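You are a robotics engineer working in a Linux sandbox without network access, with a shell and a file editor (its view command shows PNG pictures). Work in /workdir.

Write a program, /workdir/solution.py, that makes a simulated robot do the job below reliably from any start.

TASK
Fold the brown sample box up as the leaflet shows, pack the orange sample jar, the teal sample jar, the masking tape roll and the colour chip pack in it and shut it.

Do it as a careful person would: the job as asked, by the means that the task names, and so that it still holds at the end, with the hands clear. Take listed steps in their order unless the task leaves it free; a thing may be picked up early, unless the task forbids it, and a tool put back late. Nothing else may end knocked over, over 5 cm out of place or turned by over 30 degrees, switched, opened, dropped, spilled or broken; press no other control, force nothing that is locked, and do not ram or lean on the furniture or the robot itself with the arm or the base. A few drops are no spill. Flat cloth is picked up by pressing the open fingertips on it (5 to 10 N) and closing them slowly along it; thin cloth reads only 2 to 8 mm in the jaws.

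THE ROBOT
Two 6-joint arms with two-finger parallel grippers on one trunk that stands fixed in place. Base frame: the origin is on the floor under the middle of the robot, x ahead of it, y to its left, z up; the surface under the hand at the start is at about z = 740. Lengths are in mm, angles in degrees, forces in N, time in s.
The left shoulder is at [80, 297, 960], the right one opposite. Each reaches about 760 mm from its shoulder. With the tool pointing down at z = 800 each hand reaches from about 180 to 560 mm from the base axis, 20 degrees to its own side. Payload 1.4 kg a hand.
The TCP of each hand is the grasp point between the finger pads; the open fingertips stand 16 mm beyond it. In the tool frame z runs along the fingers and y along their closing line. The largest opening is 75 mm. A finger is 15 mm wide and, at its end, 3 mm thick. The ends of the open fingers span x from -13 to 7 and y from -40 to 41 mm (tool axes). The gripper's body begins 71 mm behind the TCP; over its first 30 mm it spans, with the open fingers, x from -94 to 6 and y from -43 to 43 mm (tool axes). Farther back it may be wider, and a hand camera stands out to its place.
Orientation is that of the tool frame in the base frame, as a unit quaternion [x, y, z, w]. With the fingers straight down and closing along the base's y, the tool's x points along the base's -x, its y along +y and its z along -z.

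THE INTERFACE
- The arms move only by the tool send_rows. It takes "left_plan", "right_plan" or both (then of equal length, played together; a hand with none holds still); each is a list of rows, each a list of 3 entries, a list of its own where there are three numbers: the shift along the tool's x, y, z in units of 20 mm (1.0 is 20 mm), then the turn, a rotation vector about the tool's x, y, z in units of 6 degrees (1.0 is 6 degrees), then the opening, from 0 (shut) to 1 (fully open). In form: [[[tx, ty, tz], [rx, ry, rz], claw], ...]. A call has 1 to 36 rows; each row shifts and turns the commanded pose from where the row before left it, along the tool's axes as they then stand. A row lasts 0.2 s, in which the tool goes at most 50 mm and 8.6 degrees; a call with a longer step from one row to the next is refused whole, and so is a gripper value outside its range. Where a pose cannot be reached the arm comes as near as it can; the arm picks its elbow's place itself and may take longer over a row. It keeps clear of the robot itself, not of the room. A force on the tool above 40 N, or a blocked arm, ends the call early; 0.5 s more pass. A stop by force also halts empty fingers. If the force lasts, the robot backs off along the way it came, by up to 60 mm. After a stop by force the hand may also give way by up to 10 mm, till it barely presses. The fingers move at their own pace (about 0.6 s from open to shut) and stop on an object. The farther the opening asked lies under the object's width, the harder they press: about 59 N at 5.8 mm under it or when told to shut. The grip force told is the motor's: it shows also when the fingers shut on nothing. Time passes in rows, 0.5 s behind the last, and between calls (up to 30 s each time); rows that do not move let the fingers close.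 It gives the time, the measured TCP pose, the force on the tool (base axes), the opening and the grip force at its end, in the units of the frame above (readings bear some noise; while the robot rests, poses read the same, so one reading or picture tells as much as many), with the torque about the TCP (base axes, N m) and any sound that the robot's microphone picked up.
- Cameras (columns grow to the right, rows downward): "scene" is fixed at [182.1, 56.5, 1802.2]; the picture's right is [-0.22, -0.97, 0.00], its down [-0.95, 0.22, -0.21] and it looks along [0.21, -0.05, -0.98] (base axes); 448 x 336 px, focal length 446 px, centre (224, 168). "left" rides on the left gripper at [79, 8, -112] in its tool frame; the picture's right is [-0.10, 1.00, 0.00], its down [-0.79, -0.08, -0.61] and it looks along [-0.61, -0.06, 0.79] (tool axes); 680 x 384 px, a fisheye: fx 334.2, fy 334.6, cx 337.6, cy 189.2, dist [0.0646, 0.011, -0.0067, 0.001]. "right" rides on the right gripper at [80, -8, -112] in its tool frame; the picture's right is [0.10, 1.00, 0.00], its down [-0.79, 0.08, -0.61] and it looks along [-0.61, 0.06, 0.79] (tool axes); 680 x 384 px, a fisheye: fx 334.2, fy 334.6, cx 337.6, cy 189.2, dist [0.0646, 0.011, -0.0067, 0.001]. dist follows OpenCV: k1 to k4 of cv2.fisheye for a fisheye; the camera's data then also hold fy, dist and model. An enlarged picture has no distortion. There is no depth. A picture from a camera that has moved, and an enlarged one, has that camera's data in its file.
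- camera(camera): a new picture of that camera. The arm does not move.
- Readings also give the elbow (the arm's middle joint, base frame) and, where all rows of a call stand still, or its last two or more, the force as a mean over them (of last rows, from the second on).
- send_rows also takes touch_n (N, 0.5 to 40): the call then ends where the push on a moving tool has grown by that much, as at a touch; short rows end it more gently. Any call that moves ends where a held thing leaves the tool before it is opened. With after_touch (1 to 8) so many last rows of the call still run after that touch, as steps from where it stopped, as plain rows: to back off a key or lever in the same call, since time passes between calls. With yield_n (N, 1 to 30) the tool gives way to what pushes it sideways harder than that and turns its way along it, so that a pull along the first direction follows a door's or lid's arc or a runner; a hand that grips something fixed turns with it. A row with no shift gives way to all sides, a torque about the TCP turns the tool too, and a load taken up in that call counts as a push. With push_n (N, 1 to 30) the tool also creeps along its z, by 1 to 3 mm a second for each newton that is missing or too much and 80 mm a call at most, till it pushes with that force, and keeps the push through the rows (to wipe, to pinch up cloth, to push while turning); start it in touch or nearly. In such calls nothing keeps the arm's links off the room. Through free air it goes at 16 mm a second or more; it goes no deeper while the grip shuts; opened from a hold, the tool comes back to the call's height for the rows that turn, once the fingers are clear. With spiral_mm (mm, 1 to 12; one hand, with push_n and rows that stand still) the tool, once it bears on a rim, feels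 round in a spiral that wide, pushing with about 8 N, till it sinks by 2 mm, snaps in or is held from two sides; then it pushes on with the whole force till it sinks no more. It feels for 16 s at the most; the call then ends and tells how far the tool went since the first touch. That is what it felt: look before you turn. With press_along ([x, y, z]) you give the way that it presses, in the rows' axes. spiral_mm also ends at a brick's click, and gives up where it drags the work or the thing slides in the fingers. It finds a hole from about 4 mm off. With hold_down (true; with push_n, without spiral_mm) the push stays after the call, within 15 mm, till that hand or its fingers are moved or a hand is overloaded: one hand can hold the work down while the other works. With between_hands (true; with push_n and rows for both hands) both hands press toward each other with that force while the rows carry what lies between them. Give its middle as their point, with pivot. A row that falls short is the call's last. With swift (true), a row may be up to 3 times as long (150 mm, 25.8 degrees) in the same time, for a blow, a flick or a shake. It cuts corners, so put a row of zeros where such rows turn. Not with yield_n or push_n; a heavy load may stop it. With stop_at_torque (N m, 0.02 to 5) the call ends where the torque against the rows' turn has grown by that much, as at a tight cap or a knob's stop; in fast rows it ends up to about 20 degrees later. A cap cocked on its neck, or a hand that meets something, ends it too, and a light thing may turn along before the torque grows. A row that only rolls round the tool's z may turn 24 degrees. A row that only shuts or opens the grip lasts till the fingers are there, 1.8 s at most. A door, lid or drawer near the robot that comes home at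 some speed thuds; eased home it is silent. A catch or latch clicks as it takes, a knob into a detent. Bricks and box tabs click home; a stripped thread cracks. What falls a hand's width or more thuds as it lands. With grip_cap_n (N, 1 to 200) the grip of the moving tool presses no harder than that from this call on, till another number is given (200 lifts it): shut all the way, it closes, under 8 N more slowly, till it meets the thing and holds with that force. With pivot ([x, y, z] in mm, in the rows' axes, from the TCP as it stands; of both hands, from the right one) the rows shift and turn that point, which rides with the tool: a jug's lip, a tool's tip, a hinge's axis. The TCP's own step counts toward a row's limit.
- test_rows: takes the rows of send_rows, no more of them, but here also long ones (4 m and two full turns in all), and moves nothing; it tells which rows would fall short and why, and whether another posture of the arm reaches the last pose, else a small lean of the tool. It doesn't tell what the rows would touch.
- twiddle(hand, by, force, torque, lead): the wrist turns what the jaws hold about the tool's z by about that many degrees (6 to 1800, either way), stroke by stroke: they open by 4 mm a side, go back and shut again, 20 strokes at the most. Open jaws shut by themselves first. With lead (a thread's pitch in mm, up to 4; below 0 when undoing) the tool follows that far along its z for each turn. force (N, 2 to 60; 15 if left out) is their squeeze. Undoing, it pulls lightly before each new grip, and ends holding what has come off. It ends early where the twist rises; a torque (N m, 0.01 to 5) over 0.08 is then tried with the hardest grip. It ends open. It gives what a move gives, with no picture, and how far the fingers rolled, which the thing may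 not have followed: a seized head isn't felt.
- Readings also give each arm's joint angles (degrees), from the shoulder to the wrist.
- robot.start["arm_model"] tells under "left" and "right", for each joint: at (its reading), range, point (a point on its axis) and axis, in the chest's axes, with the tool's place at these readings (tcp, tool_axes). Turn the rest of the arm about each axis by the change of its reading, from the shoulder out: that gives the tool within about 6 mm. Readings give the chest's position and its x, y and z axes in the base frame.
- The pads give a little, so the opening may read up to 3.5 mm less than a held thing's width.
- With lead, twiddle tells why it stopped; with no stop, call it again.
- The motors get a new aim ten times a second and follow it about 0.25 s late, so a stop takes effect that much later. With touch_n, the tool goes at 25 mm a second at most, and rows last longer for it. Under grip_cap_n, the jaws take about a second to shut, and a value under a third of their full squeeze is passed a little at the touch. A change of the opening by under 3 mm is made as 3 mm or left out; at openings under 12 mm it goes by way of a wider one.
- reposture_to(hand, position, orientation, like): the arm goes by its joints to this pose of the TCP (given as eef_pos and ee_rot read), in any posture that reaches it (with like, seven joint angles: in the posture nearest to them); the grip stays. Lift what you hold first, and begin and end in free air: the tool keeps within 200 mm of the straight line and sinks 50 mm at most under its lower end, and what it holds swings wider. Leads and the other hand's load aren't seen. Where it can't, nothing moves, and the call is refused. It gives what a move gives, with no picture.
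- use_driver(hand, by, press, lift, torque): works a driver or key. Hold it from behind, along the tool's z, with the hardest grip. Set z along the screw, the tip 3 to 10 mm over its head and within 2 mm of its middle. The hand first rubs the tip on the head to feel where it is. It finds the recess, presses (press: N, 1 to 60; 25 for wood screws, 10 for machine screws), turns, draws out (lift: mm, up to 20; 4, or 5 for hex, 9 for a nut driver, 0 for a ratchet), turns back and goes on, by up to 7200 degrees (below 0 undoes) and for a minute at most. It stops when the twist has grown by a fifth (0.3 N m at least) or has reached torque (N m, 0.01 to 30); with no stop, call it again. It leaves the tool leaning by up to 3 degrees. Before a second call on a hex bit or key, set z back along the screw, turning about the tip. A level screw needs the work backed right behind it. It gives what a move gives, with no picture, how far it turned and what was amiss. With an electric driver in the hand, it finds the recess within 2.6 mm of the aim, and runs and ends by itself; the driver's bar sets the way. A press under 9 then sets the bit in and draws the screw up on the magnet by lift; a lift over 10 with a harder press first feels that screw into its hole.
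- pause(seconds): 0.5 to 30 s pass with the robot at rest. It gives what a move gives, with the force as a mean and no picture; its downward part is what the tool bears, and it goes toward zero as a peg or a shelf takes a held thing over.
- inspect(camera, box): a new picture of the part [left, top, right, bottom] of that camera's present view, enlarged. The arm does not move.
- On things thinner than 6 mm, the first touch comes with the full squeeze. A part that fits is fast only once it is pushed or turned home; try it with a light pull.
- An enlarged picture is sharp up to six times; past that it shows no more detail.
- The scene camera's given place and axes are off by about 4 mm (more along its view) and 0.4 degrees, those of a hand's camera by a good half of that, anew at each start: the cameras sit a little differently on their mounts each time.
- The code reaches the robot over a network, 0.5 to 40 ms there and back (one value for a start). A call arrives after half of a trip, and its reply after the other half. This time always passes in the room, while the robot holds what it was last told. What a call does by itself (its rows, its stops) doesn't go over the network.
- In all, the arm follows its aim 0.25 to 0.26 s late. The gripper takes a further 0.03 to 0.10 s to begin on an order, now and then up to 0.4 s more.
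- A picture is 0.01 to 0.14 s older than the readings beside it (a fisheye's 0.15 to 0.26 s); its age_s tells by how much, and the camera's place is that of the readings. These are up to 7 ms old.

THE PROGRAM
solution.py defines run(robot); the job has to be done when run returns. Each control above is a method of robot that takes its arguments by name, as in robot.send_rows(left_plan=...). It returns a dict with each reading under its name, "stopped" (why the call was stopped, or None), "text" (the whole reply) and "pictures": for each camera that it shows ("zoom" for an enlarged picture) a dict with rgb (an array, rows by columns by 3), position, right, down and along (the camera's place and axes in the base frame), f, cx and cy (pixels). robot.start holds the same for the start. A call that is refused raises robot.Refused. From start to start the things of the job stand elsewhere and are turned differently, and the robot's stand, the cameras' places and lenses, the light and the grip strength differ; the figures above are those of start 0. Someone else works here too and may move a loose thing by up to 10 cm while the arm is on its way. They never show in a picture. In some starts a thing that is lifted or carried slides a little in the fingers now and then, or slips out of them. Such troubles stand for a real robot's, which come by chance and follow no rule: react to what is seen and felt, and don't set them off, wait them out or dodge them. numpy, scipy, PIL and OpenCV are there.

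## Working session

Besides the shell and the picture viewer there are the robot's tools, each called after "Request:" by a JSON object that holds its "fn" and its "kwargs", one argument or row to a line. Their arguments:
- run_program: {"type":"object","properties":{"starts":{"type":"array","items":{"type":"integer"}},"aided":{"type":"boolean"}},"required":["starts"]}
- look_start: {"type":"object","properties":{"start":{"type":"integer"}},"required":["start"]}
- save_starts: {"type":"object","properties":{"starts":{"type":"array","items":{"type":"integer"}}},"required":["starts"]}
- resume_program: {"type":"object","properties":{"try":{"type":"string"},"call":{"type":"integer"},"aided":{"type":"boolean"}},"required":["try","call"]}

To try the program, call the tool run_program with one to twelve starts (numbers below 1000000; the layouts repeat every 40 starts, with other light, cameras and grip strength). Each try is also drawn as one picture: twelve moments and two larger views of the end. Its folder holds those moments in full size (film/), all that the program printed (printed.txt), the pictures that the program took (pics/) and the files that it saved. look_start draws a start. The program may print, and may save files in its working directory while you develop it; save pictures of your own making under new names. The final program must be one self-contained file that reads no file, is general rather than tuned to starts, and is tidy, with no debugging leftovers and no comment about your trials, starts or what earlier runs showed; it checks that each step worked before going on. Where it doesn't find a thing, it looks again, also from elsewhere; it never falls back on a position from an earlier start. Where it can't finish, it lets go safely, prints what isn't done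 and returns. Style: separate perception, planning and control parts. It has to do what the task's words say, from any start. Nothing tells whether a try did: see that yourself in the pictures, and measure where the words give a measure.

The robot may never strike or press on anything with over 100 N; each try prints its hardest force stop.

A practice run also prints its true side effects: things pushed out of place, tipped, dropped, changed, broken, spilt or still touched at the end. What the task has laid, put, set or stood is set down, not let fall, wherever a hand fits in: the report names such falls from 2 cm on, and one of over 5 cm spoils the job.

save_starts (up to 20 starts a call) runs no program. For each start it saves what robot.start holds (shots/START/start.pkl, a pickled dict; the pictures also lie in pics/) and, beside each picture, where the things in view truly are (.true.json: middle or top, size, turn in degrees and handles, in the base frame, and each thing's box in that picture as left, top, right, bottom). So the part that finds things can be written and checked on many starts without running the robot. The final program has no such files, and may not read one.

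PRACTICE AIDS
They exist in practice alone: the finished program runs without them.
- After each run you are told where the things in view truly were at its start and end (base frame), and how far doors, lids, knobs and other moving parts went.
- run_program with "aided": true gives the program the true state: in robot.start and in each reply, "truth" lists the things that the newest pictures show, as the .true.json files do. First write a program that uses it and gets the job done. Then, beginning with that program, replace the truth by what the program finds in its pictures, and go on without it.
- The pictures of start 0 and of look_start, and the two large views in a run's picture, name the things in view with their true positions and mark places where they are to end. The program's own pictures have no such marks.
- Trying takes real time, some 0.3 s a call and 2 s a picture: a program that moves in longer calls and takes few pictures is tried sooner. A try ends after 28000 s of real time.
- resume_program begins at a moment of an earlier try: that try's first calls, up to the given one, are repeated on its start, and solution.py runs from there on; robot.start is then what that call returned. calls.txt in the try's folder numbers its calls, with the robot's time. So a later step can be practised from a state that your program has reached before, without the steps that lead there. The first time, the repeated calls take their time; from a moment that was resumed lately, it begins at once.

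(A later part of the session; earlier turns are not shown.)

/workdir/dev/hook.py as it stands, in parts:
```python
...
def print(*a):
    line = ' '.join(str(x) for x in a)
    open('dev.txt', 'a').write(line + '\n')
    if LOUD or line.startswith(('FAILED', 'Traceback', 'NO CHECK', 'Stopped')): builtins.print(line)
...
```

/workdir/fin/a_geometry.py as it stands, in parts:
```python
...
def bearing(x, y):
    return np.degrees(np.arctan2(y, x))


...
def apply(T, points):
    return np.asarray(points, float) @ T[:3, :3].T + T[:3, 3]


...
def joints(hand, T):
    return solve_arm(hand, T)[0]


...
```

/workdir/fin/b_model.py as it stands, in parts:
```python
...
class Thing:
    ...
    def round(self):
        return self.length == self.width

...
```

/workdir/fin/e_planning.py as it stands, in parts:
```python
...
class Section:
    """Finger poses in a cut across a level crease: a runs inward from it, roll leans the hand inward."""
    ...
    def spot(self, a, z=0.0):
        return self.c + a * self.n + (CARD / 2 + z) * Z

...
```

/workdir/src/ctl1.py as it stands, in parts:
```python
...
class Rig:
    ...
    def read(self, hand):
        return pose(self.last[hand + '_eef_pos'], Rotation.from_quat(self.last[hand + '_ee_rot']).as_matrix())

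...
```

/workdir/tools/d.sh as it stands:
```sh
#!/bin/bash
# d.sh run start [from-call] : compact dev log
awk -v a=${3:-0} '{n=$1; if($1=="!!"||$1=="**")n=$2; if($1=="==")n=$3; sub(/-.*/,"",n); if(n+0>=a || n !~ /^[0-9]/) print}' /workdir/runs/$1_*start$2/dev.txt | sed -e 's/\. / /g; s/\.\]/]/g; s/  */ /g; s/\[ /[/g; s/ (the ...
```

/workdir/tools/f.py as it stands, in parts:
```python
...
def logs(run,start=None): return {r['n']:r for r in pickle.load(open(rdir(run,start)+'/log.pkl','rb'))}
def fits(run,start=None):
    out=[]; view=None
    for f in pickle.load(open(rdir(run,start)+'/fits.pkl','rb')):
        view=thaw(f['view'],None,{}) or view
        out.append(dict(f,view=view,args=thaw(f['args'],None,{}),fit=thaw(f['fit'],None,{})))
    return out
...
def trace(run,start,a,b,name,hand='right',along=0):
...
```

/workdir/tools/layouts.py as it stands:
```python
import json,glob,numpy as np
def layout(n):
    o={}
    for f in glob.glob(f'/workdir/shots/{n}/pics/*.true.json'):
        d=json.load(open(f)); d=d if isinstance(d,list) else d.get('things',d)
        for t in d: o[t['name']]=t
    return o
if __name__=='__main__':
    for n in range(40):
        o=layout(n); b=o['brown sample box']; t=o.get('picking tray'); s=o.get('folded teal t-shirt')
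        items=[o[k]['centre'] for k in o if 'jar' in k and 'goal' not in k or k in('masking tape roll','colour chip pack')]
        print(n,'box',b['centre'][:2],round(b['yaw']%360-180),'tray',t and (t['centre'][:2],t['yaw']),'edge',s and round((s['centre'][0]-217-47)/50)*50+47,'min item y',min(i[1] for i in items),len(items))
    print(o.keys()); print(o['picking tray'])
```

```bash
cd /workdir && cat > tmp/p3.py <<'E'
exec(open('/workdir/tools/f.py').read())
trace('067',17,404,412,'front','left')
trace('067',8,293,305,'front','left')
trace('067',2,340,352,'front','left')
trace('067',37,320,332,'front','left')
L=logs('067',17); print(L[409]['text'][:900])
E
python3 tmp/p3.py
```

```text
405 send_  a -92.8 z  65.8 k -4.1 roll -44.2 yaw -0.8 | a -90.3 z  71.7 k -0.0 roll -45.0 yaw -0.0 | w 44.8 g  0.1 F n   0 k   0 z   2 
406 pause  a -92.4 z  66.1 k -3.8 roll -44.4 yaw -0.6 | a -90.3 z  71.7 k -0.0 roll -45.0 yaw -0.0 | w 44.8 g  0.1 F n   0 k   1 z   2 
408 send_  a -96.8 z  66.1 k -8.9 roll -44.3 yaw -1.1 | a -94.4 z  70.7 k -4.4 roll -45.0 yaw -0.4 | w 44.8 g  0.1 F n   3 k   3 z  -2 
409 send_  a -99.0 z  30.3 k-13.8 roll -43.9 yaw -1.9 | a -94.4 z  33.7 k -4.3 roll -45.0 yaw -0.4 | w 44.8 g  0.0 F n  -1 k  -1 z   2 STOP
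410 send_  a -99.0 z  30.4 k-13.8 roll -43.9 yaw -1.9 | a -99.0 z  30.3 k-13.8 roll -43.9 yaw -1.9 | w 44.8 g  0.1 F n  -1 k  -1 z   1 
411 send_  a -86.7 z  45.1 k-13.0 roll -45.9 yaw -1.5 | a -91.7 z  37.3 k-13.5 roll -43.9 yaw -1.9 | w 65.0 g  0.0 F n  -1 k  -1 z   2 
412 send_  a-116.6 z  96.8 k-14.5 roll -44.1 yaw -1.3 | a-119.2 z  95.8 k-19.7 roll -43.9 yaw -1.9 | w 65.0 g  0.0 F n   2 k   2 z  -3 
294 send_  a -93.5 z  65.2 k -3.1 roll -44.0 yaw -0.6 | a -90.2 z  71.8 k  0.0 roll -45.0 yaw  0.0 | w 45.0 g  0.1 F n   1 k  -0 z   1 
295 pause  a -93.0 z  65.7 k -2.7 roll -44.1 yaw -0.6 | a -90.2 z  71.8 k  0.0 roll -45.0 yaw  0.0 | w 45.0 g  0.0 F n   0 k  -1 z   2 
297 send_  a -99.9 z  60.4 k -8.7 roll -43.6 yaw -1.3 | a -94.9 z  70.1 k -2.6 roll -45.0 yaw -0.6 | w 45.0 g  0.0 F n   3 k   2 z  -3 
298 send_  a-100.2 z  29.2 k -8.6 roll -43.8 yaw -1.7 | a -94.8 z  33.1 k -2.5 roll -45.0 yaw -0.6 | w 45.0 g  0.0 F n  -4 k  -1 z   7 
299 send_  a -95.0 z  31.8 k -0.8 roll -45.4 yaw -0.5 | a -94.8 z  33.1 k -2.5 roll -45.0 yaw -0.6 | w 45.0 g  0.0 F n  -2 k  -2 z   3 
300 send_  a -94.2 z  32.1 k -1.1 roll -45.2 yaw -0.3 | a -94.8 z  33.1 k -2.5 roll -45.0 yaw -0.6 | w 45.0 g  0.0 F n   0 k  -1 z  -3 
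301 send_  a -96.0 z  32.3 k -2.9 roll -44.8 yaw -0.6 | a -94.8 z  33.1 k -2.5 roll -45.0 yaw -0.6 | w 45.0 g  0.0 F n   2 k   2 z  -3 
302 send_  a -69.8 z  34.5 k -2.3 roll -45.3 yaw -0.5 | a -69.8 z  33.1 k -2.1 roll -45.0 yaw -0.6 | w 45.0 g  0.0 F n  -4 k  -2 z   2 
303 send_  a  57.0 z 133.6 k -0.3 roll -48.9 yaw  0.2 | a  46.8 z 116.1 k -0.4 roll -45.0 yaw -0.6 | w 45.0 g  0.1 F n  -6 k  -1 z   2 
304 pause  a  58.2 z 133.2 k -0.0 roll -48.7 yaw  0.0 | a  46.8 z 116.1 k -0.4 roll -45.0 yaw -0.6 | w 45.0 g  0.2 F n  -6 k  -2 z   2 
305 send_  a -85.6 z 127.3 k -2.2 roll -45.5 yaw -0.2 | a -88.0 z 125.1 k -2.7 roll -45.0 yaw -0.6 | w 45.0 g  0.0 F n   4 k   1 z  -2 
341 send_  a -93.5 z  65.9 k -3.5 roll -43.8 yaw -0.6 | a -90.1 z  71.9 k -0.0 roll -45.0 yaw -0.0 | w 45.1 g  0.1 F n  -0 k   0 z   2 
342 pause  a -92.9 z  66.7 k -2.9 roll -44.0 yaw -0.5 | a -90.1 z  71.9 k -0.0 roll -45.0 yaw -0.0 | w 45.1 g  0.0 F n   0 k  -0 z   3 
344 send_  a -94.7 z  65.7 k -4.4 roll -44.3 yaw -0.7 | a -93.3 z  70.5 k -1.0 roll -45.1 yaw -0.3 | w 45.1 g  0.1 F n   1 k  -0 z   2 
345 send_  a -95.9 z  30.2 k -4.8 roll -43.9 yaw -1.0 | a -93.2 z  33.5 k -0.9 roll -45.1 yaw -0.3 | w 45.1 g  0.1 F n   0 k   0 z   3 
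346 send_  a -91.2 z  35.1 k  0.3 roll -45.7 yaw  0.0 | a -93.2 z  33.5 k -0.9 roll -45.1 yaw -0.3 | w 45.1 g  0.2 F n   0 k   0 z   3 
347 send_  a -90.7 z  36.0 k  1.0 roll -45.8 yaw  0.1 | a -93.2 z  33.5 k -0.9 roll -45.1 yaw -0.3 | w 45.1 g  0.1 F n   2 k   1 z  -3 
348 send_  a -93.5 z  32.4 k -1.3 roll -44.6 yaw -0.6 | a -93.2 z  33.5 k -0.9 roll -45.1 yaw -0.3 | w 45.1 g  0.1 F n   2 k   0 z  -2 
349 send_  a -68.5 z  35.6 k -0.5 roll -45.7 yaw -0.0 | a -68.2 z  33.5 k -0.6 roll -45.1 yaw -0.3 | w 45.1 g  0.0 F n  -3 k  -1 z   3 
350 send_  a  57.8 z 131.3 k  1.1 roll -48.2 yaw  0.2 | a  48.4 z 116.6 k  0.4 roll -45.1 yaw -0.3 | w 45.1 g  0.0 F n  -6 k  -2 z   2 
351 pause  a  58.3 z 131.2 k  1.2 roll -48.0 yaw  0.1 | a  48.4 z 116.6 k  0.4 roll -45.1 yaw -0.3 | w 45.1 g  0.0 F n  -6 k  -2 z   2 
352 send_  a -83.4 z 128.6 k  1.8 roll -45.7 yaw -0.2 | a -86.4 z 125.5 k -1.1 roll -45.1 yaw -0.3 | w 45.1 g  0.1 F n   4 k   2 z  -2 
321 send_  a -91.0 z  66.9 k -4.2 roll -44.4 yaw -0.7 | a -90.2 z  71.8 k -0.0 roll -45.0 yaw  0.0 | w 45.0 g  0.1 F n   0 k   0 z   2 
322 pause  a -90.7 z  67.5 k -3.6 roll -44.6 yaw -0.5 | a -90.2 z  71.8 k -0.0 roll -45.0 yaw  0.0 | w 45.0 g  0.0 F n   0 k  -0 z   1 
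324 send_  a -92.1 z  63.4 k -7.7 roll -44.3 yaw -1.3 | a -91.2 z  68.5 k -3.5 roll -44.9 yaw -0.6 | w 45.0 g  0.1 F n   1 k   3 z  -0 
325 send_  a -94.4 z  28.5 k-11.2 roll -43.8 yaw -1.9 | a -91.2 z  31.5 k -3.5 roll -44.9 yaw -0.6 | w 45.0 g  0.0 F n  -2 k  -1 z   4 
326 send_  a -93.4 z  29.0 k -8.1 roll -44.6 yaw -1.4 | a -91.2 z  31.5 k -3.5 roll -44.9 yaw -0.6 | w 45.0 g  0.1 F n  -2 k  -4 z   3 
327 send_  a -89.1 z  33.9 k  0.5 roll -45.4 yaw  0.1 | a -91.2 z  31.5 k -3.5 roll -44.9 yaw -0.6 | w 45.0 g  0.0 F n  -1 k  -2 z   1 
328 send_  a -91.1 z  31.8 k -2.8 roll -44.9 yaw -0.5 | a -91.2 z  31.5 k -3.5 roll -44.9 yaw -0.6 | w 45.0 g  0.0 F n   1 k   3 z  -2 
329 send_  a -65.3 z  34.6 k -3.6 roll -45.3 yaw -0.6 | a -66.2 z  31.5 k -3.1 roll -44.9 yaw -0.6 | w 45.0 g  0.2 F n  -3 k  -3 z   0 
330 send_  a  61.1 z 129.0 k -5.7 roll -48.0 yaw  0.6 | a  50.6 z 114.3 k -1.3 roll -44.9 yaw -0.6 | w 45.0 g  0.0 F n  -6 k  -4 z   1 
331 pause  a  61.6 z 128.7 k -5.5 roll -47.8 yaw  0.4 | a  50.6 z 114.3 k -1.3 roll -44.9 yaw -0.6 | w 45.0 g  0.1 F n  -6 k  -3 z   2 
332 send_  a -82.5 z 124.1 k -2.5 roll -45.0 yaw -0.4 | a -84.2 z 123.5 k -3.4 roll -44.9 yaw -0.6 | w 45.0 g  0.0 F n   3 k   3 z  -2 
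t: 816.9
left_eef_pos: [322.6, 22.0, 783.6]
left_ee_rot: [-0.12, 0.907, -0.394, 0.094]
left_ft_force: [-1.0, 1.3, 1.9]
left_torque: [0.12, 0.03, 0.0]
left_width: 44.8
left_finger_force: 0.0
left_joint angles: [30.0, 30.6, 0.0, 140.2, -31.3, 62.2, 55.5]
left_elbow: [194.0, 223.0, 1187.0]
right_eef_pos: [349.4, -242.9, 758.7]
right_ee_rot: [-0.05, 0.994, 0.097, -0.006]
right_ft_force: [0.0, -0.1, 3.6]
right_torque: [0.04, -0.09, 0.0]
right_width: 0.0
right_finger_force: 37.3
right_joint angles: [5.1, 33.6, 0.0, 117.1, 29.6, 78.9, -0.8]
right_elbow: [225.0, -285.0, 1179.8]
left joints allow a turn about the tool's z of: [180.0, -60.0]
chest position: [-0.1, 0.3, 959.9]
chest axes: [[1.0, 0.0, 0.0001], [0.0, 1.0, -0.0001], [-0.0001, 0.0001, 1.0]]
stops so far: 5, the hardest at 40 N
stopped in row 2 (left hand): the force on the tool passed its limit at 40 N (the readings are from after the 
```

```bash
cd /workdir && W=130 tools/d.sh 067 17 0 | grep -v "cal \| flat" | head -44; for s in 2 8 37 5 1; do echo start $s; W=130 tools/d.sh 067 $s 0 | grep -v "cal \| flat" | awk '/next fold_ears/{exit} {print}' | grep -v "^table" | cut -c1-100 | head -34; done
```

```text
table edge 150.0 right -535.0 tray [357 191.9] [194.5 206.6] [355.0, 193.0, 747.0]
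73 see 0.87 [402 -115 9] err [-1.7 -0.7 0.3] 
== CK 74 t 166 next fold_sides real 157
74-86 crease far room 17 cost 0 al 0.97/87 [1.2 0.9 -0.5 -0.1] 
89 see 0.86 [409 -113 9] err [-0.7 -3.3 0.2] far 18/18(1.0) ffe -0/-0(1.1) fbe 1/0(1.9) sh 0.71
89-107 stand far 148 room 16 cost 0 al 0.97/89 [1.1 2.1 -0.4 0.1] 
110 see 0.98 [413 -103 9] err [-2.4 -3.9 -0.1] far 87/88(0.3) ffe -13/-13(0.8) fbe -14/-13(1.0) sh 0.98
110-124 carry [370 -160 5] room 13 cost 0 al 0.83/170 [2 2.5 -0.6 0.5] 
127 see 0.87 [368 -156 6] err [-3.1 -2.5 -0.2] near 0/1(1.2) far 87/86(0.4) 
 !! 136 row 1 (right): force at 40 N
127-139 crease near room 6 cost 0 al 0.84/80 [2 1.1 0.2 0 ] STOPPED
143 see 0.80 [372 -156 6] err [-3 -3.7 -0.1] near 1/1(1.3) nfe -0/0(1.0) nbe 2/0(0.9) sh 0.96
143-157 crease near room 8 cost 0 al 0.85/79 [2 0.3 0.4 0 ] 
160 see 0.80 [375 -155 6] err [-3 -3.8 0.2] near 5/4(1.2) nfe -0/0(1.0) nbe 2/0(0.9) sh 0.96
 !! 165 row 2 (right): force at 40 N
160-168 crease near room 10 cost 0 al 0.87/80 [1.6 1.5 0.2 0.2] STOPPED
172 see 0.81 [375 -155 6] err [-2.9 -3.9 0.2] near 5/4(1.2) nfe -0/0(1.0) nbe 2/0(0.9) sh 0.97
172-186 crease near room 9 cost 0 al 0.87/81 [2.2 0.7 0.3 0 ] 
189 see 0.79 [376 -154 7] err [-3 -3.5 0.5] near 7/6(1.1) nfe -0/0(1.0) nbe 2/0(0.9) sh 0.96
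189-202 crease near room 10 cost 0 al 0.88/79 [1.8 0.9 0.4 0.1] 
205 see 0.80 [376 -154 7] err [-3.1 -4.2 0.6] near 11/11(1.1) nfe -0/0(0.9) nbe 2/0(0.8) sh 0.96
 !! 215 row 1 (right): force at 40 N
205-218 crease near room 10 cost 0 al 0.90/80 [2 0.9 0.4 0.2] STOPPED
222 see 0.78 [385 -153 7] err [-3.2 -4.3 -0.2] near 12/12(1.0) nfe -1/0(0.9) nbe 2/0(0.8) sh 0.97
 !! 233 row 1 (right): force at 40 N
222-236 stand near 148 room 11 cost 7 al 0.88/79 [1.9 0.7 0.2 0.3] STOPPED
240 see 0.83 [388 -152 7] err [-1.3 -2.7 -0.2] near 13/14(0.7) nfe 1/0(0.6) nbe -4/0(2.3) sh 0.88
240-257 stand near 148 room 12 cost 7 al 0.97/73 [-2.4 1.2 1 0.3] 
260 see 0.86 [375 -157 7] err [-0.5 -1.7 -0.3] near 69/71(0.2) nfe 0/0(0.3) nbe 1/0(0.4) sh 0.94
260-273 overfold near 148 room 14 cost 2 al 0.87/100 [0.3 1.7 -1.6 0.5] 
276 see 0.75 [375 -159 7] err [-0.6 -3.6 -0.2] near 87/89(0.3) nfe -14/-14(0.4) nbe -1/-14(1.3) sh 0.75
== CK 277 t 554 next fold_ears real 724
277-291 crease inner room 31 cost 0 al 0.74/75 [-1.2 5.1 1.5 -0 ] 
294 see 0.79 [375 -156 7] err [-2 2.7 0.6] inner 17/18(1.5) sh 0.71
294-305 carry [370 -170 5] room 12 cost 0 al 0.74/168 [0.4 -5.6 -0.2 -0.2] 
308 see 0.65 [372 -172 6] err [-0.4 -1.4 0.7] near 86/87(0.4) far 88/86(0.6) 
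311 see 0.77 [370 -173 5] err [-1.6 -2.5 0.3] nfe -14/-14(0.3) near 86/87(0.3) nbe -3/-14(1.1) sh 0.89
311-326 ear near front ear 146 room 12 cost 2 al 0.89/131 [-0.8 2.8 1.1 0.4] 
329 see 0.91 [382 -168 5] err [-0.1 1.6 -0.2] nfe 87/87(0.4) near 87/89(0.3) nbe -14/-14(0.4) sh 0.86
332 see 0.85 [378 -171 5] err [-4.3 -0.6 -0 ] ffe -12/-13(0.4) far 86/86(0.4) fbe -13/-13(0.7) sh 0.93
332-346 ear far front ear 146 room 12 cost 2 al 0.97/173 [4.5 -0 -1.2 -0.2] 
349 see 0.85 [373 -177 5] err [-0.1 -0.9 0.3] ffe 83/87(1.0) far 88/88(0.4) fbe -13/-13(0.6) sh 0.60
352 see 0.90 [373 -177 5] err [-0.1 -0.6 -0.2] nbe -15/-14(0.4) near 87/89(0.3) nfe 87/87(0.4) sh 0.94
352-366 ear near back ear 146 room 15 cost 0 al 0.71/183 [-1.8 -4.3 -1.9 -0 ] 
start 2
19-30 drag [410 -170 -6] room 25 cost 0 al 0.88/117 [0.1 1.2 0.8 -0.1] 
33 see 0.96 [415 -162 -7] err [-6.8 -7.2 0.4] near -2/0(1.2) far -3/0(1.0) 
88 see 0.93 [417 -159 -7] err [-4.8 -4.5 0.5] 
== CK 89 t 191 next fold_sides real 187
89-103 crease far room 14 cost 0 al 0.91/66 [4.3 -1.4 2.4 -0.4] 
106 see 0.96 [419 -162 -7] err [-3.8 -6.6 -0.2] far 17/19(1.1) ffe -1/0(0.8) fbe 2/0(1.4) sh 0.95
106-123 stand far 148 room 12 cost 0 al 0.92/69 [1.1 0.8 2.4 0.2] 
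126 see 0.86 [421 -157 -7] err [-4.2 -5 -0.1] far 88/87(0.4) ffe -12/-12(0.4) fbe 2/-12(12.0) sh 0.7
126-139 carry [420 -160 5] room 12 cost 0 al 0.83/148 [1.9 1.7 2.3 0.3] 
142 see 0.95 [421 -163 5] err [-4.1 -8.1 -0.2] near 3/1(1.2) far 112/87(2.2) 
142-154 crease near room 10 cost 0 al 0.69/62 [1.5 0.6 -1.3 0.2] 
157 see 0.84 [424 -156 5] err [-2.9 -0.9 0.2] near 21/22(0.5) nfe 0/0(0.9) nbe 0/1(0.8) sh 0.81
157-173 stand near 148 room 15 cost 7 al 0.89/74 [-0.7 -1 0.7 -0.1] 
176 see 0.94 [417 -165 5] err [-1.8 -4.6 -0.3] near 69/70(0.2) nfe 0/0(0.3) nbe 0/1(0.3) sh 0.97
176-188 overfold near 148 room 15 cost 6 al 0.92/90 [-0.3 2.1 -1.5 0.3] 
191 see 0.93 [419 -166 5] err [-0.8 -6 -0.5] near 82/84(0.3) nfe 1/1(0.4) nbe 0/1(0.5) sh 0.94
191-205 overfold near 154 room 14 cost 6 al 0.94/98 [-0.4 2.8 -1.3 0.2] 
208 see 0.92 [424 -166 4] err [-1.5 -6.4 0 ] near 84/85(0.3) nfe -6/-6(0.4) nbe -6/-6(0.4) sh 0.94
start 8
70 see 0.84 [352 -209 26] err [2.2 -0.6 0.3] 
== CK 71 t 155 next fold_sides real 158
71-84 crease far room 27 cost 0 al 0.95/60 [1.1 -0.3 0.1 -0.4] 
87 see 0.86 [357 -206 26] err [2.1 -0.8 -0.1] far 17/18(1.2) ffe -1/0(0.9) fbe 0/0(1.2) sh 0.95
87-105 stand far 148 room 12 cost 0 al 0.97/86 [3.5 0.4 -0.5 -0.3] 
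108 see 0.59 [368 -201 26] err [2.5 0.9 0.7] far 88/88(0.4) ffe -14/-15(0.4) fbe -7/-15(0.8) sh 0.60
108 seeW 0.69 [369 -201 26] err [2.5 0.8 0.6] far 89/88(0.4) ffe -14/-15(0.4) fbe -15/-15(0.4) sh 0.
108-119 carry [380 -200 10] room 27 cost 0 al 0.80/156 [2.1 -1.9 -0.6 -0.1] 
122 see 0.97 [381 -202 11] err [3.4 -0.9 0 ] near 1/1(1.1) far 89/88(0.7) 
122-135 crease near room 15 cost 0 al 0.79/87 [0.3 1.3 0.8 0.1] 
138 see 0.88 [381 -200 12] err [0.6 0.1 0.6] near 18/19(0.7) nfe 2/0(1.0) nbe -1/0(0.9) sh 0.82
138-156 stand near 148 room 16 cost 7 al 0.82/86 [3.4 -1.4 0.5 -0.3] 
159 see 0.79 [378 -201 12] err [5.7 -4 -0.4] near 116/71(5.2) nfe -2/0(1.6) nbe -5/0(1.2) sh 0.37
162 see 0.89 [376 -200 12] err [4.1 -2.8 -0.4] near 68/71(0.3) nfe 3/0(0.6) nbe 0/0(0.3) sh 0.83
 !! 174 row 3 (right): heldleft
162-178 overfold near 148 room 14 cost 2 al 0.72/94 [2.3 1.3 -1 0.3] 
182 see 0.88 [381 -195 12] err [6 2.1 0.5] near 85/87(0.3) nfe -8/-10(1.8) nbe -10/-10(0.4) sh 0.90
start 37
70 see 0.91 [334 -168 35] err [-9.6 2.6 0.9] 
== CK 71 t 156 next fold_sides real 158
71-85 crease far room 29 cost 0 al 0.97/73 [0.4 -2.3 -0.5 -0.4] 
88 see 0.93 [336 -168 34] err [-9.8 2.2 0.4] far 18/17(1.2) ffe -0/0(0.8) fbe -0/0(1.2) sh 0.93
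88-103 stand far 148 room 9 cost 0 al 0.98/95 [0.6 -2.6 0.1 -0.1] 
 ** 106 masking tape roll [444.0, 181.0, 753.0] [451.0, 194.0, 753.0] 0
106 see 0.87 [344 -169 34] err [-8.7 -1.5 0.8] far 88/88(0.4) ffe -13/-13(0.4) fbe -14/-13(0.6) sh 0
106-118 carry [390 -220 0] room 28 cost 0 al 0.96/163 [3.5 1.5 -0.4 0.3] 
121 see 0.90 [391 -215 0] err [-6.8 1 1.1] near -0/1(1.0) far 89/87(0.9) 
 !! 131 row 10 (right): heldleft
121-134 crease near room 15 cost 0 al 0.87/84 [-2.3 -0.2 1.1 0.3] 
138 see 0.91 [396 -213 0] err [-8.3 2.9 1.4] near 3/4(0.9) nfe 1/0(1.1) nbe -1/0(1.1) sh 0.97
138-151 crease near room 15 cost 0 al 0.87/81 [-0.5 -2.6 1.1 -0.6] 
154 see 0.91 [399 -214 1] err [-7.5 1 0.7] near 5/5(0.8) nfe 0/0(1.0) nbe -1/0(1.1) sh 0.97
154-167 crease near room 16 cost 0 al 0.93/83 [-0.5 -2.1 1.2 -0.5] 
170 see 0.82 [399 -214 1] err [-8.3 1.8 0.8] near 25/25(0.5) nfe 1/0(0.6) nbe 1/0(0.9) sh 0.77
170-187 stand near 148 room 16 cost 7 al 0.96/89 [-0.3 -2.2 0.6 -0.6] 
190 see 0.95 [393 -219 -0] err [-6.8 -0.3 0.6] near 68/69(0.2) nfe 0/0(0.4) nbe 0/0(0.3) sh 0.97
190-205 overfold near 148 room 15 cost 2 al 0.91/101 [-1.4 1.7 -0.4 0.2] 
208 see 0.94 [395 -220 -0] err [-6.2 -1.3 0.6] near 85/86(0.2) nfe -8/-8(0.4) nbe -8/-8(0.3) sh 0.95
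start 5
19-29 drag [450 -220 -14] room 20 cost 0 al 0.88/118 [3.7 4.6 2.2 0.3] 
32 see 0.97 [459 -214 -14] err [-16.4 -7.5 -1.4] near -0/0(1.0) far -0/0(0.8) 
80 see 0.97 [461 -214 -14] err [-14.2 -7.3 -1.2] 
== CK 81 t 175 next fold_sides real 175
81-94 crease far room 9 cost 0 al 0.82/88 [4.1 5.8 -0 0.4] 
97 see 0.94 [471 -212 -13] err [-13.6 -8.7 -1.7] far 15/16(1.1) ffe 1/0(0.8) fbe 0/0(12.0) sh 0.95
97-113 stand far 148 room 12 cost 5 al 0.85/89 [4.8 6.9 -0 0.8] 
116 see 0.81 [488 -199 -12] err [-11.7 -6.5 -0.9] far 87/88(0.4) ffe 1/-13(12.0) fbe -3/-13(0.7) sh 
116-130 carry [420 -230 0] room 14 cost 3 al 0.82/142 [2.1 3.6 -0.7 0.3] 
133 see 0.79 [418 -223 1] err [-17.3 -5.4 -1.3] near -1/1(1.3) far 87/86(0.7) 
133-146 crease near room 16 cost 0 al 0.77/69 [-1.1 1.8 -1 -0.2] 
149 see 0.79 [409 -214 7] err [-17.6 -5.1 -1.1] near 0/-2(1.8) nfe 3/0(2.1) nbe 2/1(3.9) sh 0.93
149-162 crease near room 16 cost 0 al 0.75/67 [0 1.8 0.4 -0.4] 
165 see 0.48 WEAK [389 -219 5] err [-18 -3.8 -1 ] near 62/-2(0.6) nfe 3/0(0.8) nbe 0/1(0.7) sh 0.18
165 seeW 0.95 [389 -218 5] err [-17.5 -3.5 -1.1] near 0/-2(1.5) nfe 2/0(1.6) nbe 2/1(1.5) sh 0.94
165-178 crease near room 16 cost 0 al 0.76/60 [-0.5 1.1 1.1 -0.6] 
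181 see 0.92 [380 -227 2] err [-15.3 -6.2 -1.4] near -4/-2(2.1) nfe -1/0(1.4) nbe -2/1(2.7) sh 0.93
181-193 crease near room 10 cost 0 al 0.77/68 [-3.2 0.5 1.3 -0 ] 
196 see 0.89 [375 -233 -4] err [-17.2 -4.1 -1 ] near 1/-2(1.2) nfe 1/0(1.6) nbe 2/1(1.5) sh 0.93
196-209 crease near room 8 cost 0 al 0.61/57 [1.7 -0.1 1.2 -0.1] 
212 see 0.88 [363 -243 -10] err [-17 -5.8 -1.2] near 0/-2(1.3) nfe 2/0(1.6) nbe 2/1(1.4) sh 0.94
212-226 crease near room 6 cost 0 al 0.75/57 [-0 -11.3 1.9 0.2] 
229 see 0.81 [356 -249 -14] err [-16.1 -6.9 -0.6] near 0/-2(2.0) nfe -1/0(1.6) nbe -0/1(1.9) sh 0.90
 !! 242 heard: thud, thud
229-242 crease near room 4 cost 0 al 0.69/57 [-0.9 -10.6 2 -0.5] 
245 see 0.00 WEAK [333 -260 -8] err [-109.1 286.6 125.1] near 12/-2(11.8) nfe -1/0(9.5) nbe -0/1(12.
245 seeW 0.00 WEAK [524 -146 -24] err [81.6 400.6 109.1] near 8/-2(12.0) nfe -1/0(12.0) nbe -0/1(12.
248 see 0.01 WEAK [371 -288 -21] err [-70.6 258.6 112.5] near 20/-2(11.9) nfe -2/0(11.7) nbe -0/1(12
248 seeW 0.08 WEAK [232 -352 -39] err [-209.6 194.7 93.7] near 16/-2(11.3) nfe -0/0(9.0) nbe -0/1(12
254 see 0.02 WEAK [223 -337 2] err [-219.4 209.6 135.4] near 35/-2(11.8) nfe -3/0(10.0) nbe -0/1(12.
254 seeW 0.10 WEAK [56 -344 34] err [-385.8 202.6 167.1] near 48/-2(12.0) nfe -1/0(12.0) nbe -0/1(12
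257 see 0.09 WEAK [232 -355 -0] err [-210.2 192.4 133 ] near 32/-2(12.0) nfe -1/0(11.6) nbe -0/1(12.
257 seeW 0.04 WEAK [350 -282 6] err [-91.6 264.5 138.9] near 12/-2(12.0) nfe -1/0(12.0) nbe -0/1(12.
260 see 0.01 WEAK [237 -311 2] err [-204.9 235.6 135.3] near 44/-2(11.5) nfe -1/0(12.0) nbe 1/1(10.4
start 1
65 see 0.89 [369 -292 20] err [-20.1 2.1 0.9] 
== CK 66 t 137 next fold_sides real 136
66-80 crease far room 21 cost 0 al 0.91/74 [-0.5 -1 -0.8 -0.7] 
83 see 0.86 [367 -294 19] err [-21.1 3.3 1.3] far 2/3(0.9) ffe -1/0(0.8) fbe 1/0(0.9) sh 0.96
83-97 crease far room 21 cost 0 al 0.94/68 [0.1 -1.1 -1 -0.6] 
100 see 0.86 [369 -294 19] err [-22 4.2 1.1] far 17/17(1.1) ffe -1/0(0.9) fbe -1/0(1.6) sh 0.96
100-117 stand far 148 room 14 cost 0 al 0.96/93 [3.3 -1.1 -1.5 -0.5] 
120 see 0.84 [378 -294 18] err [-21.3 2.5 1.1] far -6/88(0.7) ffe 3/-13(1.3) fbe 17/-13(0.9) sh 0.67
120-131 crease far room 22 cost 0 al 0.49/75 [1 0.3 -0.6 0 ] 
134 see 0.76 [392 -292 17] err [-17.7 1.4 0.1] far 37/88(1.1) ffe 14/-13(1.8) fbe 22/-13(2.2) sh 0.5
134-152 stand far 148 room 17 cost 0 al 0.60/113 [3.2 0.9 -2 -0 ] 
155 see 0.84 [388 -289 17] err [-20.9 1.9 0.7] far -9/88(0.7) ffe 3/-13(1.2) fbe 16/-13(0.8) sh 0.68
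155-169 crease far room 24 cost 0 al 0.49/73 [1.6 0.4 -0.6 0 ] 
172 see 0.74 [403 -286 16] err [-18.2 2.7 1 ] far 39/88(1.3) ffe 12/-13(2.0) fbe 22/-13(2.4) sh 0.61
172-188 stand far 148 room 18 cost 0 al 0.65/96 [5.5 0.8 -1.6 0 ] 
191 see 0.85 [401 -285 16] err [-20 2.9 0.7] far -8/88(0.7) ffe 4/-13(1.3) fbe 16/-13(0.8) sh 0.68
191-205 crease far room 25 cost 0 al 0.49/74 [1.5 0.7 -0.5 -0.1] 
208 see 0.75 [411 -281 15] err [-20.4 5 1.4] far 26/88(1.6) ffe 8/-13(2.0) fbe 16/-13(12.0) sh 0.68
208-226 stand far 148 room 18 cost 0 al 0.66/75 [6.8 -1 -2.6 0.1] 
229 see 0.83 [412 -282 15] err [-18.4 3.9 0.4] far -5/86(0.7) ffe 4/-13(1.3) fbe 16/-13(0.9) sh 0.63
FAILED in fold_sides the far panel would not stay up
```

```bash
cd /workdir && cat > tmp/p3.py <<'E'
exec(open('/workdir/tools/f.py').read())
for st,a,b,nm in ((17,127,137,'near'),(17,143,156,'near'),(37,138,150,'near'),(37,154,166,'near'),(2,142,153,'near'),(1,66,79,'far'),(1,83,96,'far')):
    print('start',st)
    box=[f for f in fits('067',st) if f['n']<=a+5 and f['kind']=='align'][-1]['fit'].box
    L=logs('067',st); cut=Section(box,nm,0,1); prev=None
    for n in range(a+5,b+1):
        r=L[n]; x=r['arms']['right']; o=''
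        if x['force'] is None or r['control']!='send_rows': continue
        for T in (x['at'],x['goal']):
            inner=np.sign(T[:3,1]@cut.n); t=apply(T,[0,inner*x['width']/2,16])-cut.spot(0); t2=apply(T,[0,-inner*x['width']/2,16])-cut.spot(0)
            o+=' a%5.1f z%5.1f k%5.1f r%5.1f yaw%4.1f'%(t@cut.n,t[2],t@cut.k,bearing(-T[2,2],-T[:3,2]@cut.n),np.degrees(np.arcsin(T[:3,1]@cut.k)))+(' out a%5.1f z%5.1f|'%(t2@cut.n,t2[2]) if T is x['at'] else '|')
        F=np.array(x['force']); g=re.search(r'right_finger_force: ([\d.]+)',r['text'])[1]
        if t[2]<8: print(n,o,'w%5.1f g%5s'%(x['width'],g),'F n%3.0f k%3.0f z%3.0f'%(F@cut.n,F@cut.k,F[2]),'STOP'*('stopped in' in r['text']))
    print(joints('right',x['at']).round())
E
python3 tmp/p3.py
```

```text
start 17
132  a  2.6 z -0.1 k -4.4 r -1.8 yaw-0.4 out a-65.4 z -2.3| a  8.7 z  3.0 k  0.0 r -3.0 yaw-0.0| w 68.0 g  0.1 F n -1 k -1 z  4 
133  a  9.7 z  3.7 k -0.4 r -3.5 yaw 0.6 out a-58.1 z -0.4| a  8.7 z  3.0 k  0.0 r -3.0 yaw-0.0| w 68.0 g  0.1 F n -1 k -0 z -3 
134  a  3.2 z -1.4 k -4.8 r -2.3 yaw 0.7 out a-64.3 z -4.1| a  8.5 z  0.0 k  0.0 r -3.0 yaw-0.0| w 67.6 g  0.1 F n -1 k -0 z 20 
135  a  3.9 z -0.8 k -4.5 r -2.5 yaw 0.5 out a-63.6 z -3.7| a  7.3 z  0.4 k  0.0 r -3.0 yaw-0.0| w 67.6 g  0.1 F n  0 k -3 z 18 
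136  a -4.5 z -0.2 k -3.7 r -2.5 yaw 0.4 out a-54.2 z -2.4| a -1.6 z -0.0 k  0.0 r -3.0 yaw-0.0| w 49.8 g  5.4 F n -0 k -1 z  4 STOP
137  a -4.7 z -0.1 k -3.5 r -2.5 yaw 0.4 out a-54.4 z -2.3| a -4.5 z -0.2 k -3.7 r -2.5 yaw 0.4| w 49.8 g  4.9 F n -1 k -0 z  2 
[ 25.  13. 151.  14.  91. 109.]
start 17
148  a  3.6 z  0.0 k -3.2 r -1.7 yaw-0.1 out a-65.2 z -2.1| a  9.1 z  3.0 k  0.0 r -2.9 yaw-0.0| w 68.8 g  0.1 F n  0 k  0 z  2 
149  a 13.4 z  5.9 k  1.4 r -3.7 yaw-0.0 out a-55.3 z  1.4| a  9.1 z  3.0 k  0.0 r -2.9 yaw-0.0| w 68.8 g  0.1 F n  0 k  1 z -3 
150  a 10.7 z  3.0 k -0.1 r -3.1 yaw-0.1 out a-58.0 z -0.7| a  9.1 z  3.0 k  0.0 r -2.9 yaw-0.0| w 68.8 g  0.0 F n -0 k  0 z  2 
151  a  8.2 z  2.8 k -1.1 r -2.6 yaw 0.1 out a-60.6 z -0.3| a  9.1 z  3.0 k  0.0 r -2.9 yaw-0.0| w 68.8 g  0.1 F n  2 k  2 z -3 
152  a  3.2 z -1.6 k -5.2 r -2.2 yaw 0.1 out a-65.2 z -4.2| a  9.0 z  0.0 k  0.0 r -2.9 yaw-0.0| w 68.4 g  0.1 F n -2 k -1 z 22 
153  a  3.6 z -1.3 k -4.7 r -2.3 yaw 0.1 out a-64.8 z -4.0| a  7.8 z  0.4 k  0.0 r -2.9 yaw-0.0| w 68.4 g  0.1 F n -3 k -2 z 19 
154  a -4.7 z -1.5 k -5.0 r -2.7 yaw 0.1 out a-54.1 z -3.8| a -1.7 z -0.0 k  0.0 r -2.9 yaw-0.0| w 49.4 g  5.2 F n -2 k -0 z 17 
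155  a -9.2 z  0.0 k -6.3 r 41.7 yaw-1.6 out a-40.4 z 27.8| a -5.9 z  3.0 k  0.0 r 40.9 yaw-0.0| w 41.8 g  0.0 F n -3 k  1 z 12 
[ 17.  48. 103.  70.  84. 100.]
start 37
143  a  2.3 z -1.6 k -1.6 r -1.2 yaw-0.1 out a-66.5 z -3.1| a  9.2 z  3.0 k  0.0 r -2.7 yaw-0.0| w 68.8 g  0.1 F n -1 k  2 z  2 
144  a 11.3 z  2.1 k  0.9 r -3.2 yaw 0.3 out a-57.4 z -1.8| a  9.2 z  3.0 k  0.0 r -2.7 yaw-0.0| w 68.8 g  0.1 F n -0 k  2 z -4 
145  a  9.9 z  3.0 k -0.4 r -3.0 yaw 0.1 out a-58.8 z -0.6| a  9.2 z  3.0 k  0.0 r -2.7 yaw-0.0| w 68.8 g  0.1 F n -1 k  1 z -3 
146  a  3.8 z -2.9 k -3.9 r -1.8 yaw 0.3 out a-64.9 z -5.0| a  9.2 z -0.0 k  0.0 r -2.7 yaw-0.0| w 68.8 g  0.0 F n -1 k -0 z 15 
147  a  5.3 z -2.6 k -4.2 r -2.0 yaw 0.2 out a-63.5 z -5.0| a  8.0 z  0.4 k  0.0 r -2.7 yaw-0.0| w 68.8 g  0.0 F n -1 k -1 z 14 
148  a -1.8 z -2.7 k -4.9 r -2.7 yaw 0.0 out a-51.6 z -5.0| a -1.4 z -0.0 k  0.0 r -2.7 yaw-0.0| w 49.9 g  6.6 F n -0 k  1 z 11 
149  a -6.8 z -1.9 k -5.3 r 41.1 yaw-1.8 out a-38.1 z 25.4| a -6.0 z  3.0 k  0.0 r 41.1 yaw-0.0| w 41.5 g  0.1 F n -3 k  0 z 13 
[  7.  49. 101.  71.  87.  97.]
start 37
159  a  1.3 z  0.8 k -1.6 r -1.5 yaw-0.2 out a-66.5 z -1.1| a  8.8 z  3.0 k  0.0 r -2.7 yaw-0.0| w 67.9 g  0.1 F n -0 k -0 z  2 
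160  a  7.8 z  0.8 k  0.6 r -2.7 yaw 0.3 out a-60.1 z -2.4| a  8.8 z  3.0 k  0.0 r -2.7 yaw-0.0| w 67.9 g  0.0 F n -3 k  1 z  2 
161  a  9.2 z  3.3 k  0.3 r -2.9 yaw 0.1 out a-58.6 z -0.1| a  8.8 z  3.0 k  0.0 r -2.7 yaw-0.0| w 67.9 g  0.1 F n  0 k  1 z -4 
162  a  0.4 z -3.0 k -4.2 r -1.5 yaw 0.1 out a-67.5 z -4.8| a  8.8 z -0.0 k  0.0 r -2.7 yaw-0.0| w 67.9 g  0.1 F n -2 k  0 z 19 
163  a  1.4 z -2.9 k -3.5 r -1.6 yaw 0.2 out a-66.4 z -4.8| a  7.7 z  0.4 k  0.0 r -2.7 yaw-0.0| w 67.9 g  0.0 F n -1 k -1 z 16 
164  a -3.2 z -3.0 k -4.1 r -2.5 yaw 0.2 out a-53.6 z -5.2| a -1.0 z  0.0 k  0.0 r -2.7 yaw-0.0| w 50.5 g  8.5 F n -0 k -0 z 12 
165  a -3.1 z  0.8 k -3.8 r 40.9 yaw-0.3 out a-37.3 z 30.5| a -4.5 z  1.7 k  0.0 r 41.1 yaw-0.0| w 45.3 g 14.7 F n -2 k  1 z 14 
[  7.  49. 100.  72.  87.  95.]
start 2
147  a  3.1 z  0.8 k -1.7 r -1.8 yaw-0.5 out a-64.9 z -1.4| a  8.8 z  3.0 k  0.0 r -2.8 yaw 0.0| w 68.0 g  0.1 F n -0 k -1 z  4 
148  a 10.0 z  3.0 k  0.7 r -3.0 yaw-0.0 out a-57.9 z -0.6| a  8.8 z  3.0 k  0.0 r -2.8 yaw 0.0| w 68.0 g  0.0 F n -3 k -0 z  1 
149  a  5.6 z -0.8 k -1.1 r -2.5 yaw 0.2 out a-62.1 z -3.7| a  8.7 z -0.0 k  0.0 r -2.8 yaw 0.0| w 67.8 g  0.0 F n -2 k -2 z 19 
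150  a  6.9 z -0.8 k -1.9 r -2.7 yaw 0.0 out a-60.8 z -3.9| a  7.6 z  0.4 k  0.0 r -2.8 yaw 0.0| w 67.8 g  0.1 F n -3 k -1 z 17 
151  a  0.2 z -0.8 k -2.0 r -3.1 yaw 0.0 out a-50.1 z -3.5| a -1.1 z -0.0 k  0.0 r -2.8 yaw 0.0| w 50.4 g  8.7 F n -1 k -1 z 14 
152  a  0.7 z  3.0 k -3.1 r 40.3 yaw-0.3 out a-34.7 z 33.1| a -4.1 z  1.4 k  0.0 r 41.0 yaw 0.0| w 46.5 g 21.0 F n -2 k -1 z 16 
[14. 55. 86. 79. 85. 97.]
start 1
71  a  9.5 z  4.8 k  0.4 r -3.2 yaw 0.1 out a-58.4 z  1.0| a  8.8 z  3.0 k  0.0 r -2.7 yaw-0.0| w 68.0 g  0.0 F n  0 k -0 z  2 
72  a  7.3 z  1.7 k -0.2 r -2.2 yaw-0.0 out a-60.7 z -0.9| a  8.8 z  3.0 k  0.0 r -2.7 yaw-0.0| w 68.0 g  0.1 F n -3 k  0 z  2 
73  a 11.6 z  3.2 k -0.6 r -3.2 yaw 0.1 out a-56.3 z -0.7| a  8.8 z  3.0 k  0.0 r -2.7 yaw-0.0| w 68.0 g  0.0 F n  3 k -2 z  0 
74  a  9.1 z  3.5 k  0.3 r -2.7 yaw-0.3 out a-58.9 z  0.3| a  8.8 z  3.0 k  0.0 r -2.7 yaw-0.0| w 68.0 g  0.1 F n  4 k -1 z  1 
75  a  8.7 z -2.3 k -4.3 r -2.9 yaw 0.0 out a-59.0 z -5.7| a  8.7 z -0.0 k  0.0 r -2.7 yaw-0.0| w 67.8 g  0.1 F n  0 k -0 z 15 
76  a 10.2 z -2.7 k -3.4 r -3.1 yaw-0.1 out a-57.5 z -6.4| a  7.4 z  0.4 k  0.0 r -2.7 yaw-0.0| w 67.8 g  0.2 F n  2 k -0 z 16 
77  a -1.1 z -3.5 k -3.7 r -2.5 yaw-0.1 out a-51.2 z -5.7| a -1.4 z -0.0 k  0.0 r -2.7 yaw-0.0| w 50.2 g  7.0 F n -4 k -1 z 16 
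78  a  0.6 z -2.8 k -5.6 r 40.8 yaw-0.4 out a-30.7 z 24.2| a -6.1 z  3.2 k  0.0 r 41.1 yaw-0.0| w 41.3 g  0.0 F n  3 k -3 z 21 
[  9.  31. 144. -36.  83. -97.]
start 1
88  a 11.4 z  2.7 k -0.9 r -3.1 yaw-0.0 out a-56.5 z -1.0| a  8.8 z  3.0 k  0.0 r -2.7 yaw-0.0| w 68.0 g  0.1 F n -1 k  1 z  2 
89  a 11.0 z  1.9 k -1.0 r -3.0 yaw 0.1 out a-56.9 z -1.6| a  8.8 z  3.0 k  0.0 r -2.7 yaw-0.0| w 68.0 g  0.1 F n  5 k -1 z  2 
90  a  7.7 z  4.7 k  0.1 r -2.6 yaw-0.2 out a-60.2 z  1.6| a  8.8 z  3.0 k  0.0 r -2.7 yaw-0.0| w 68.0 g  0.0 F n  5 k -1 z  0 
91  a  8.9 z  2.4 k -0.3 r -2.7 yaw-0.0 out a-59.1 z -0.8| a  8.8 z  3.0 k  0.0 r -2.7 yaw-0.0| w 68.0 g  0.2 F n -1 k -1 z  2 
92  a  8.6 z -2.9 k -4.7 r -2.7 yaw 0.1 out a-59.0 z -6.1| a  8.6 z -0.0 k  0.0 r -2.7 yaw-0.0| w 67.7 g  0.0 F n  1 k -1 z 16 
93  a 10.1 z -2.9 k -3.7 r -2.9 yaw-0.0 out a-57.6 z -6.3| a  7.5 z  0.4 k  0.0 r -2.7 yaw-0.0| w 67.8 g  0.0 F n  2 k -1 z 16 
94  a -0.1 z -3.8 k -3.7 r -2.7 yaw-0.1 out a-50.4 z -6.2| a -1.2 z -0.0 k  0.0 r -2.7 yaw-0.0| w 50.3 g  7.8 F n  1 k -0 z 16 
95  a  1.9 z -0.4 k -3.5 r 41.1 yaw-0.5 out a-32.3 z 29.4| a -4.5 z  1.8 k  0.0 r 41.1 yaw-0.0| w 45.4 g 15.8 F n  5 k -4 z 25 
[  9.  30. 145. -36.  84. -96.]
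```

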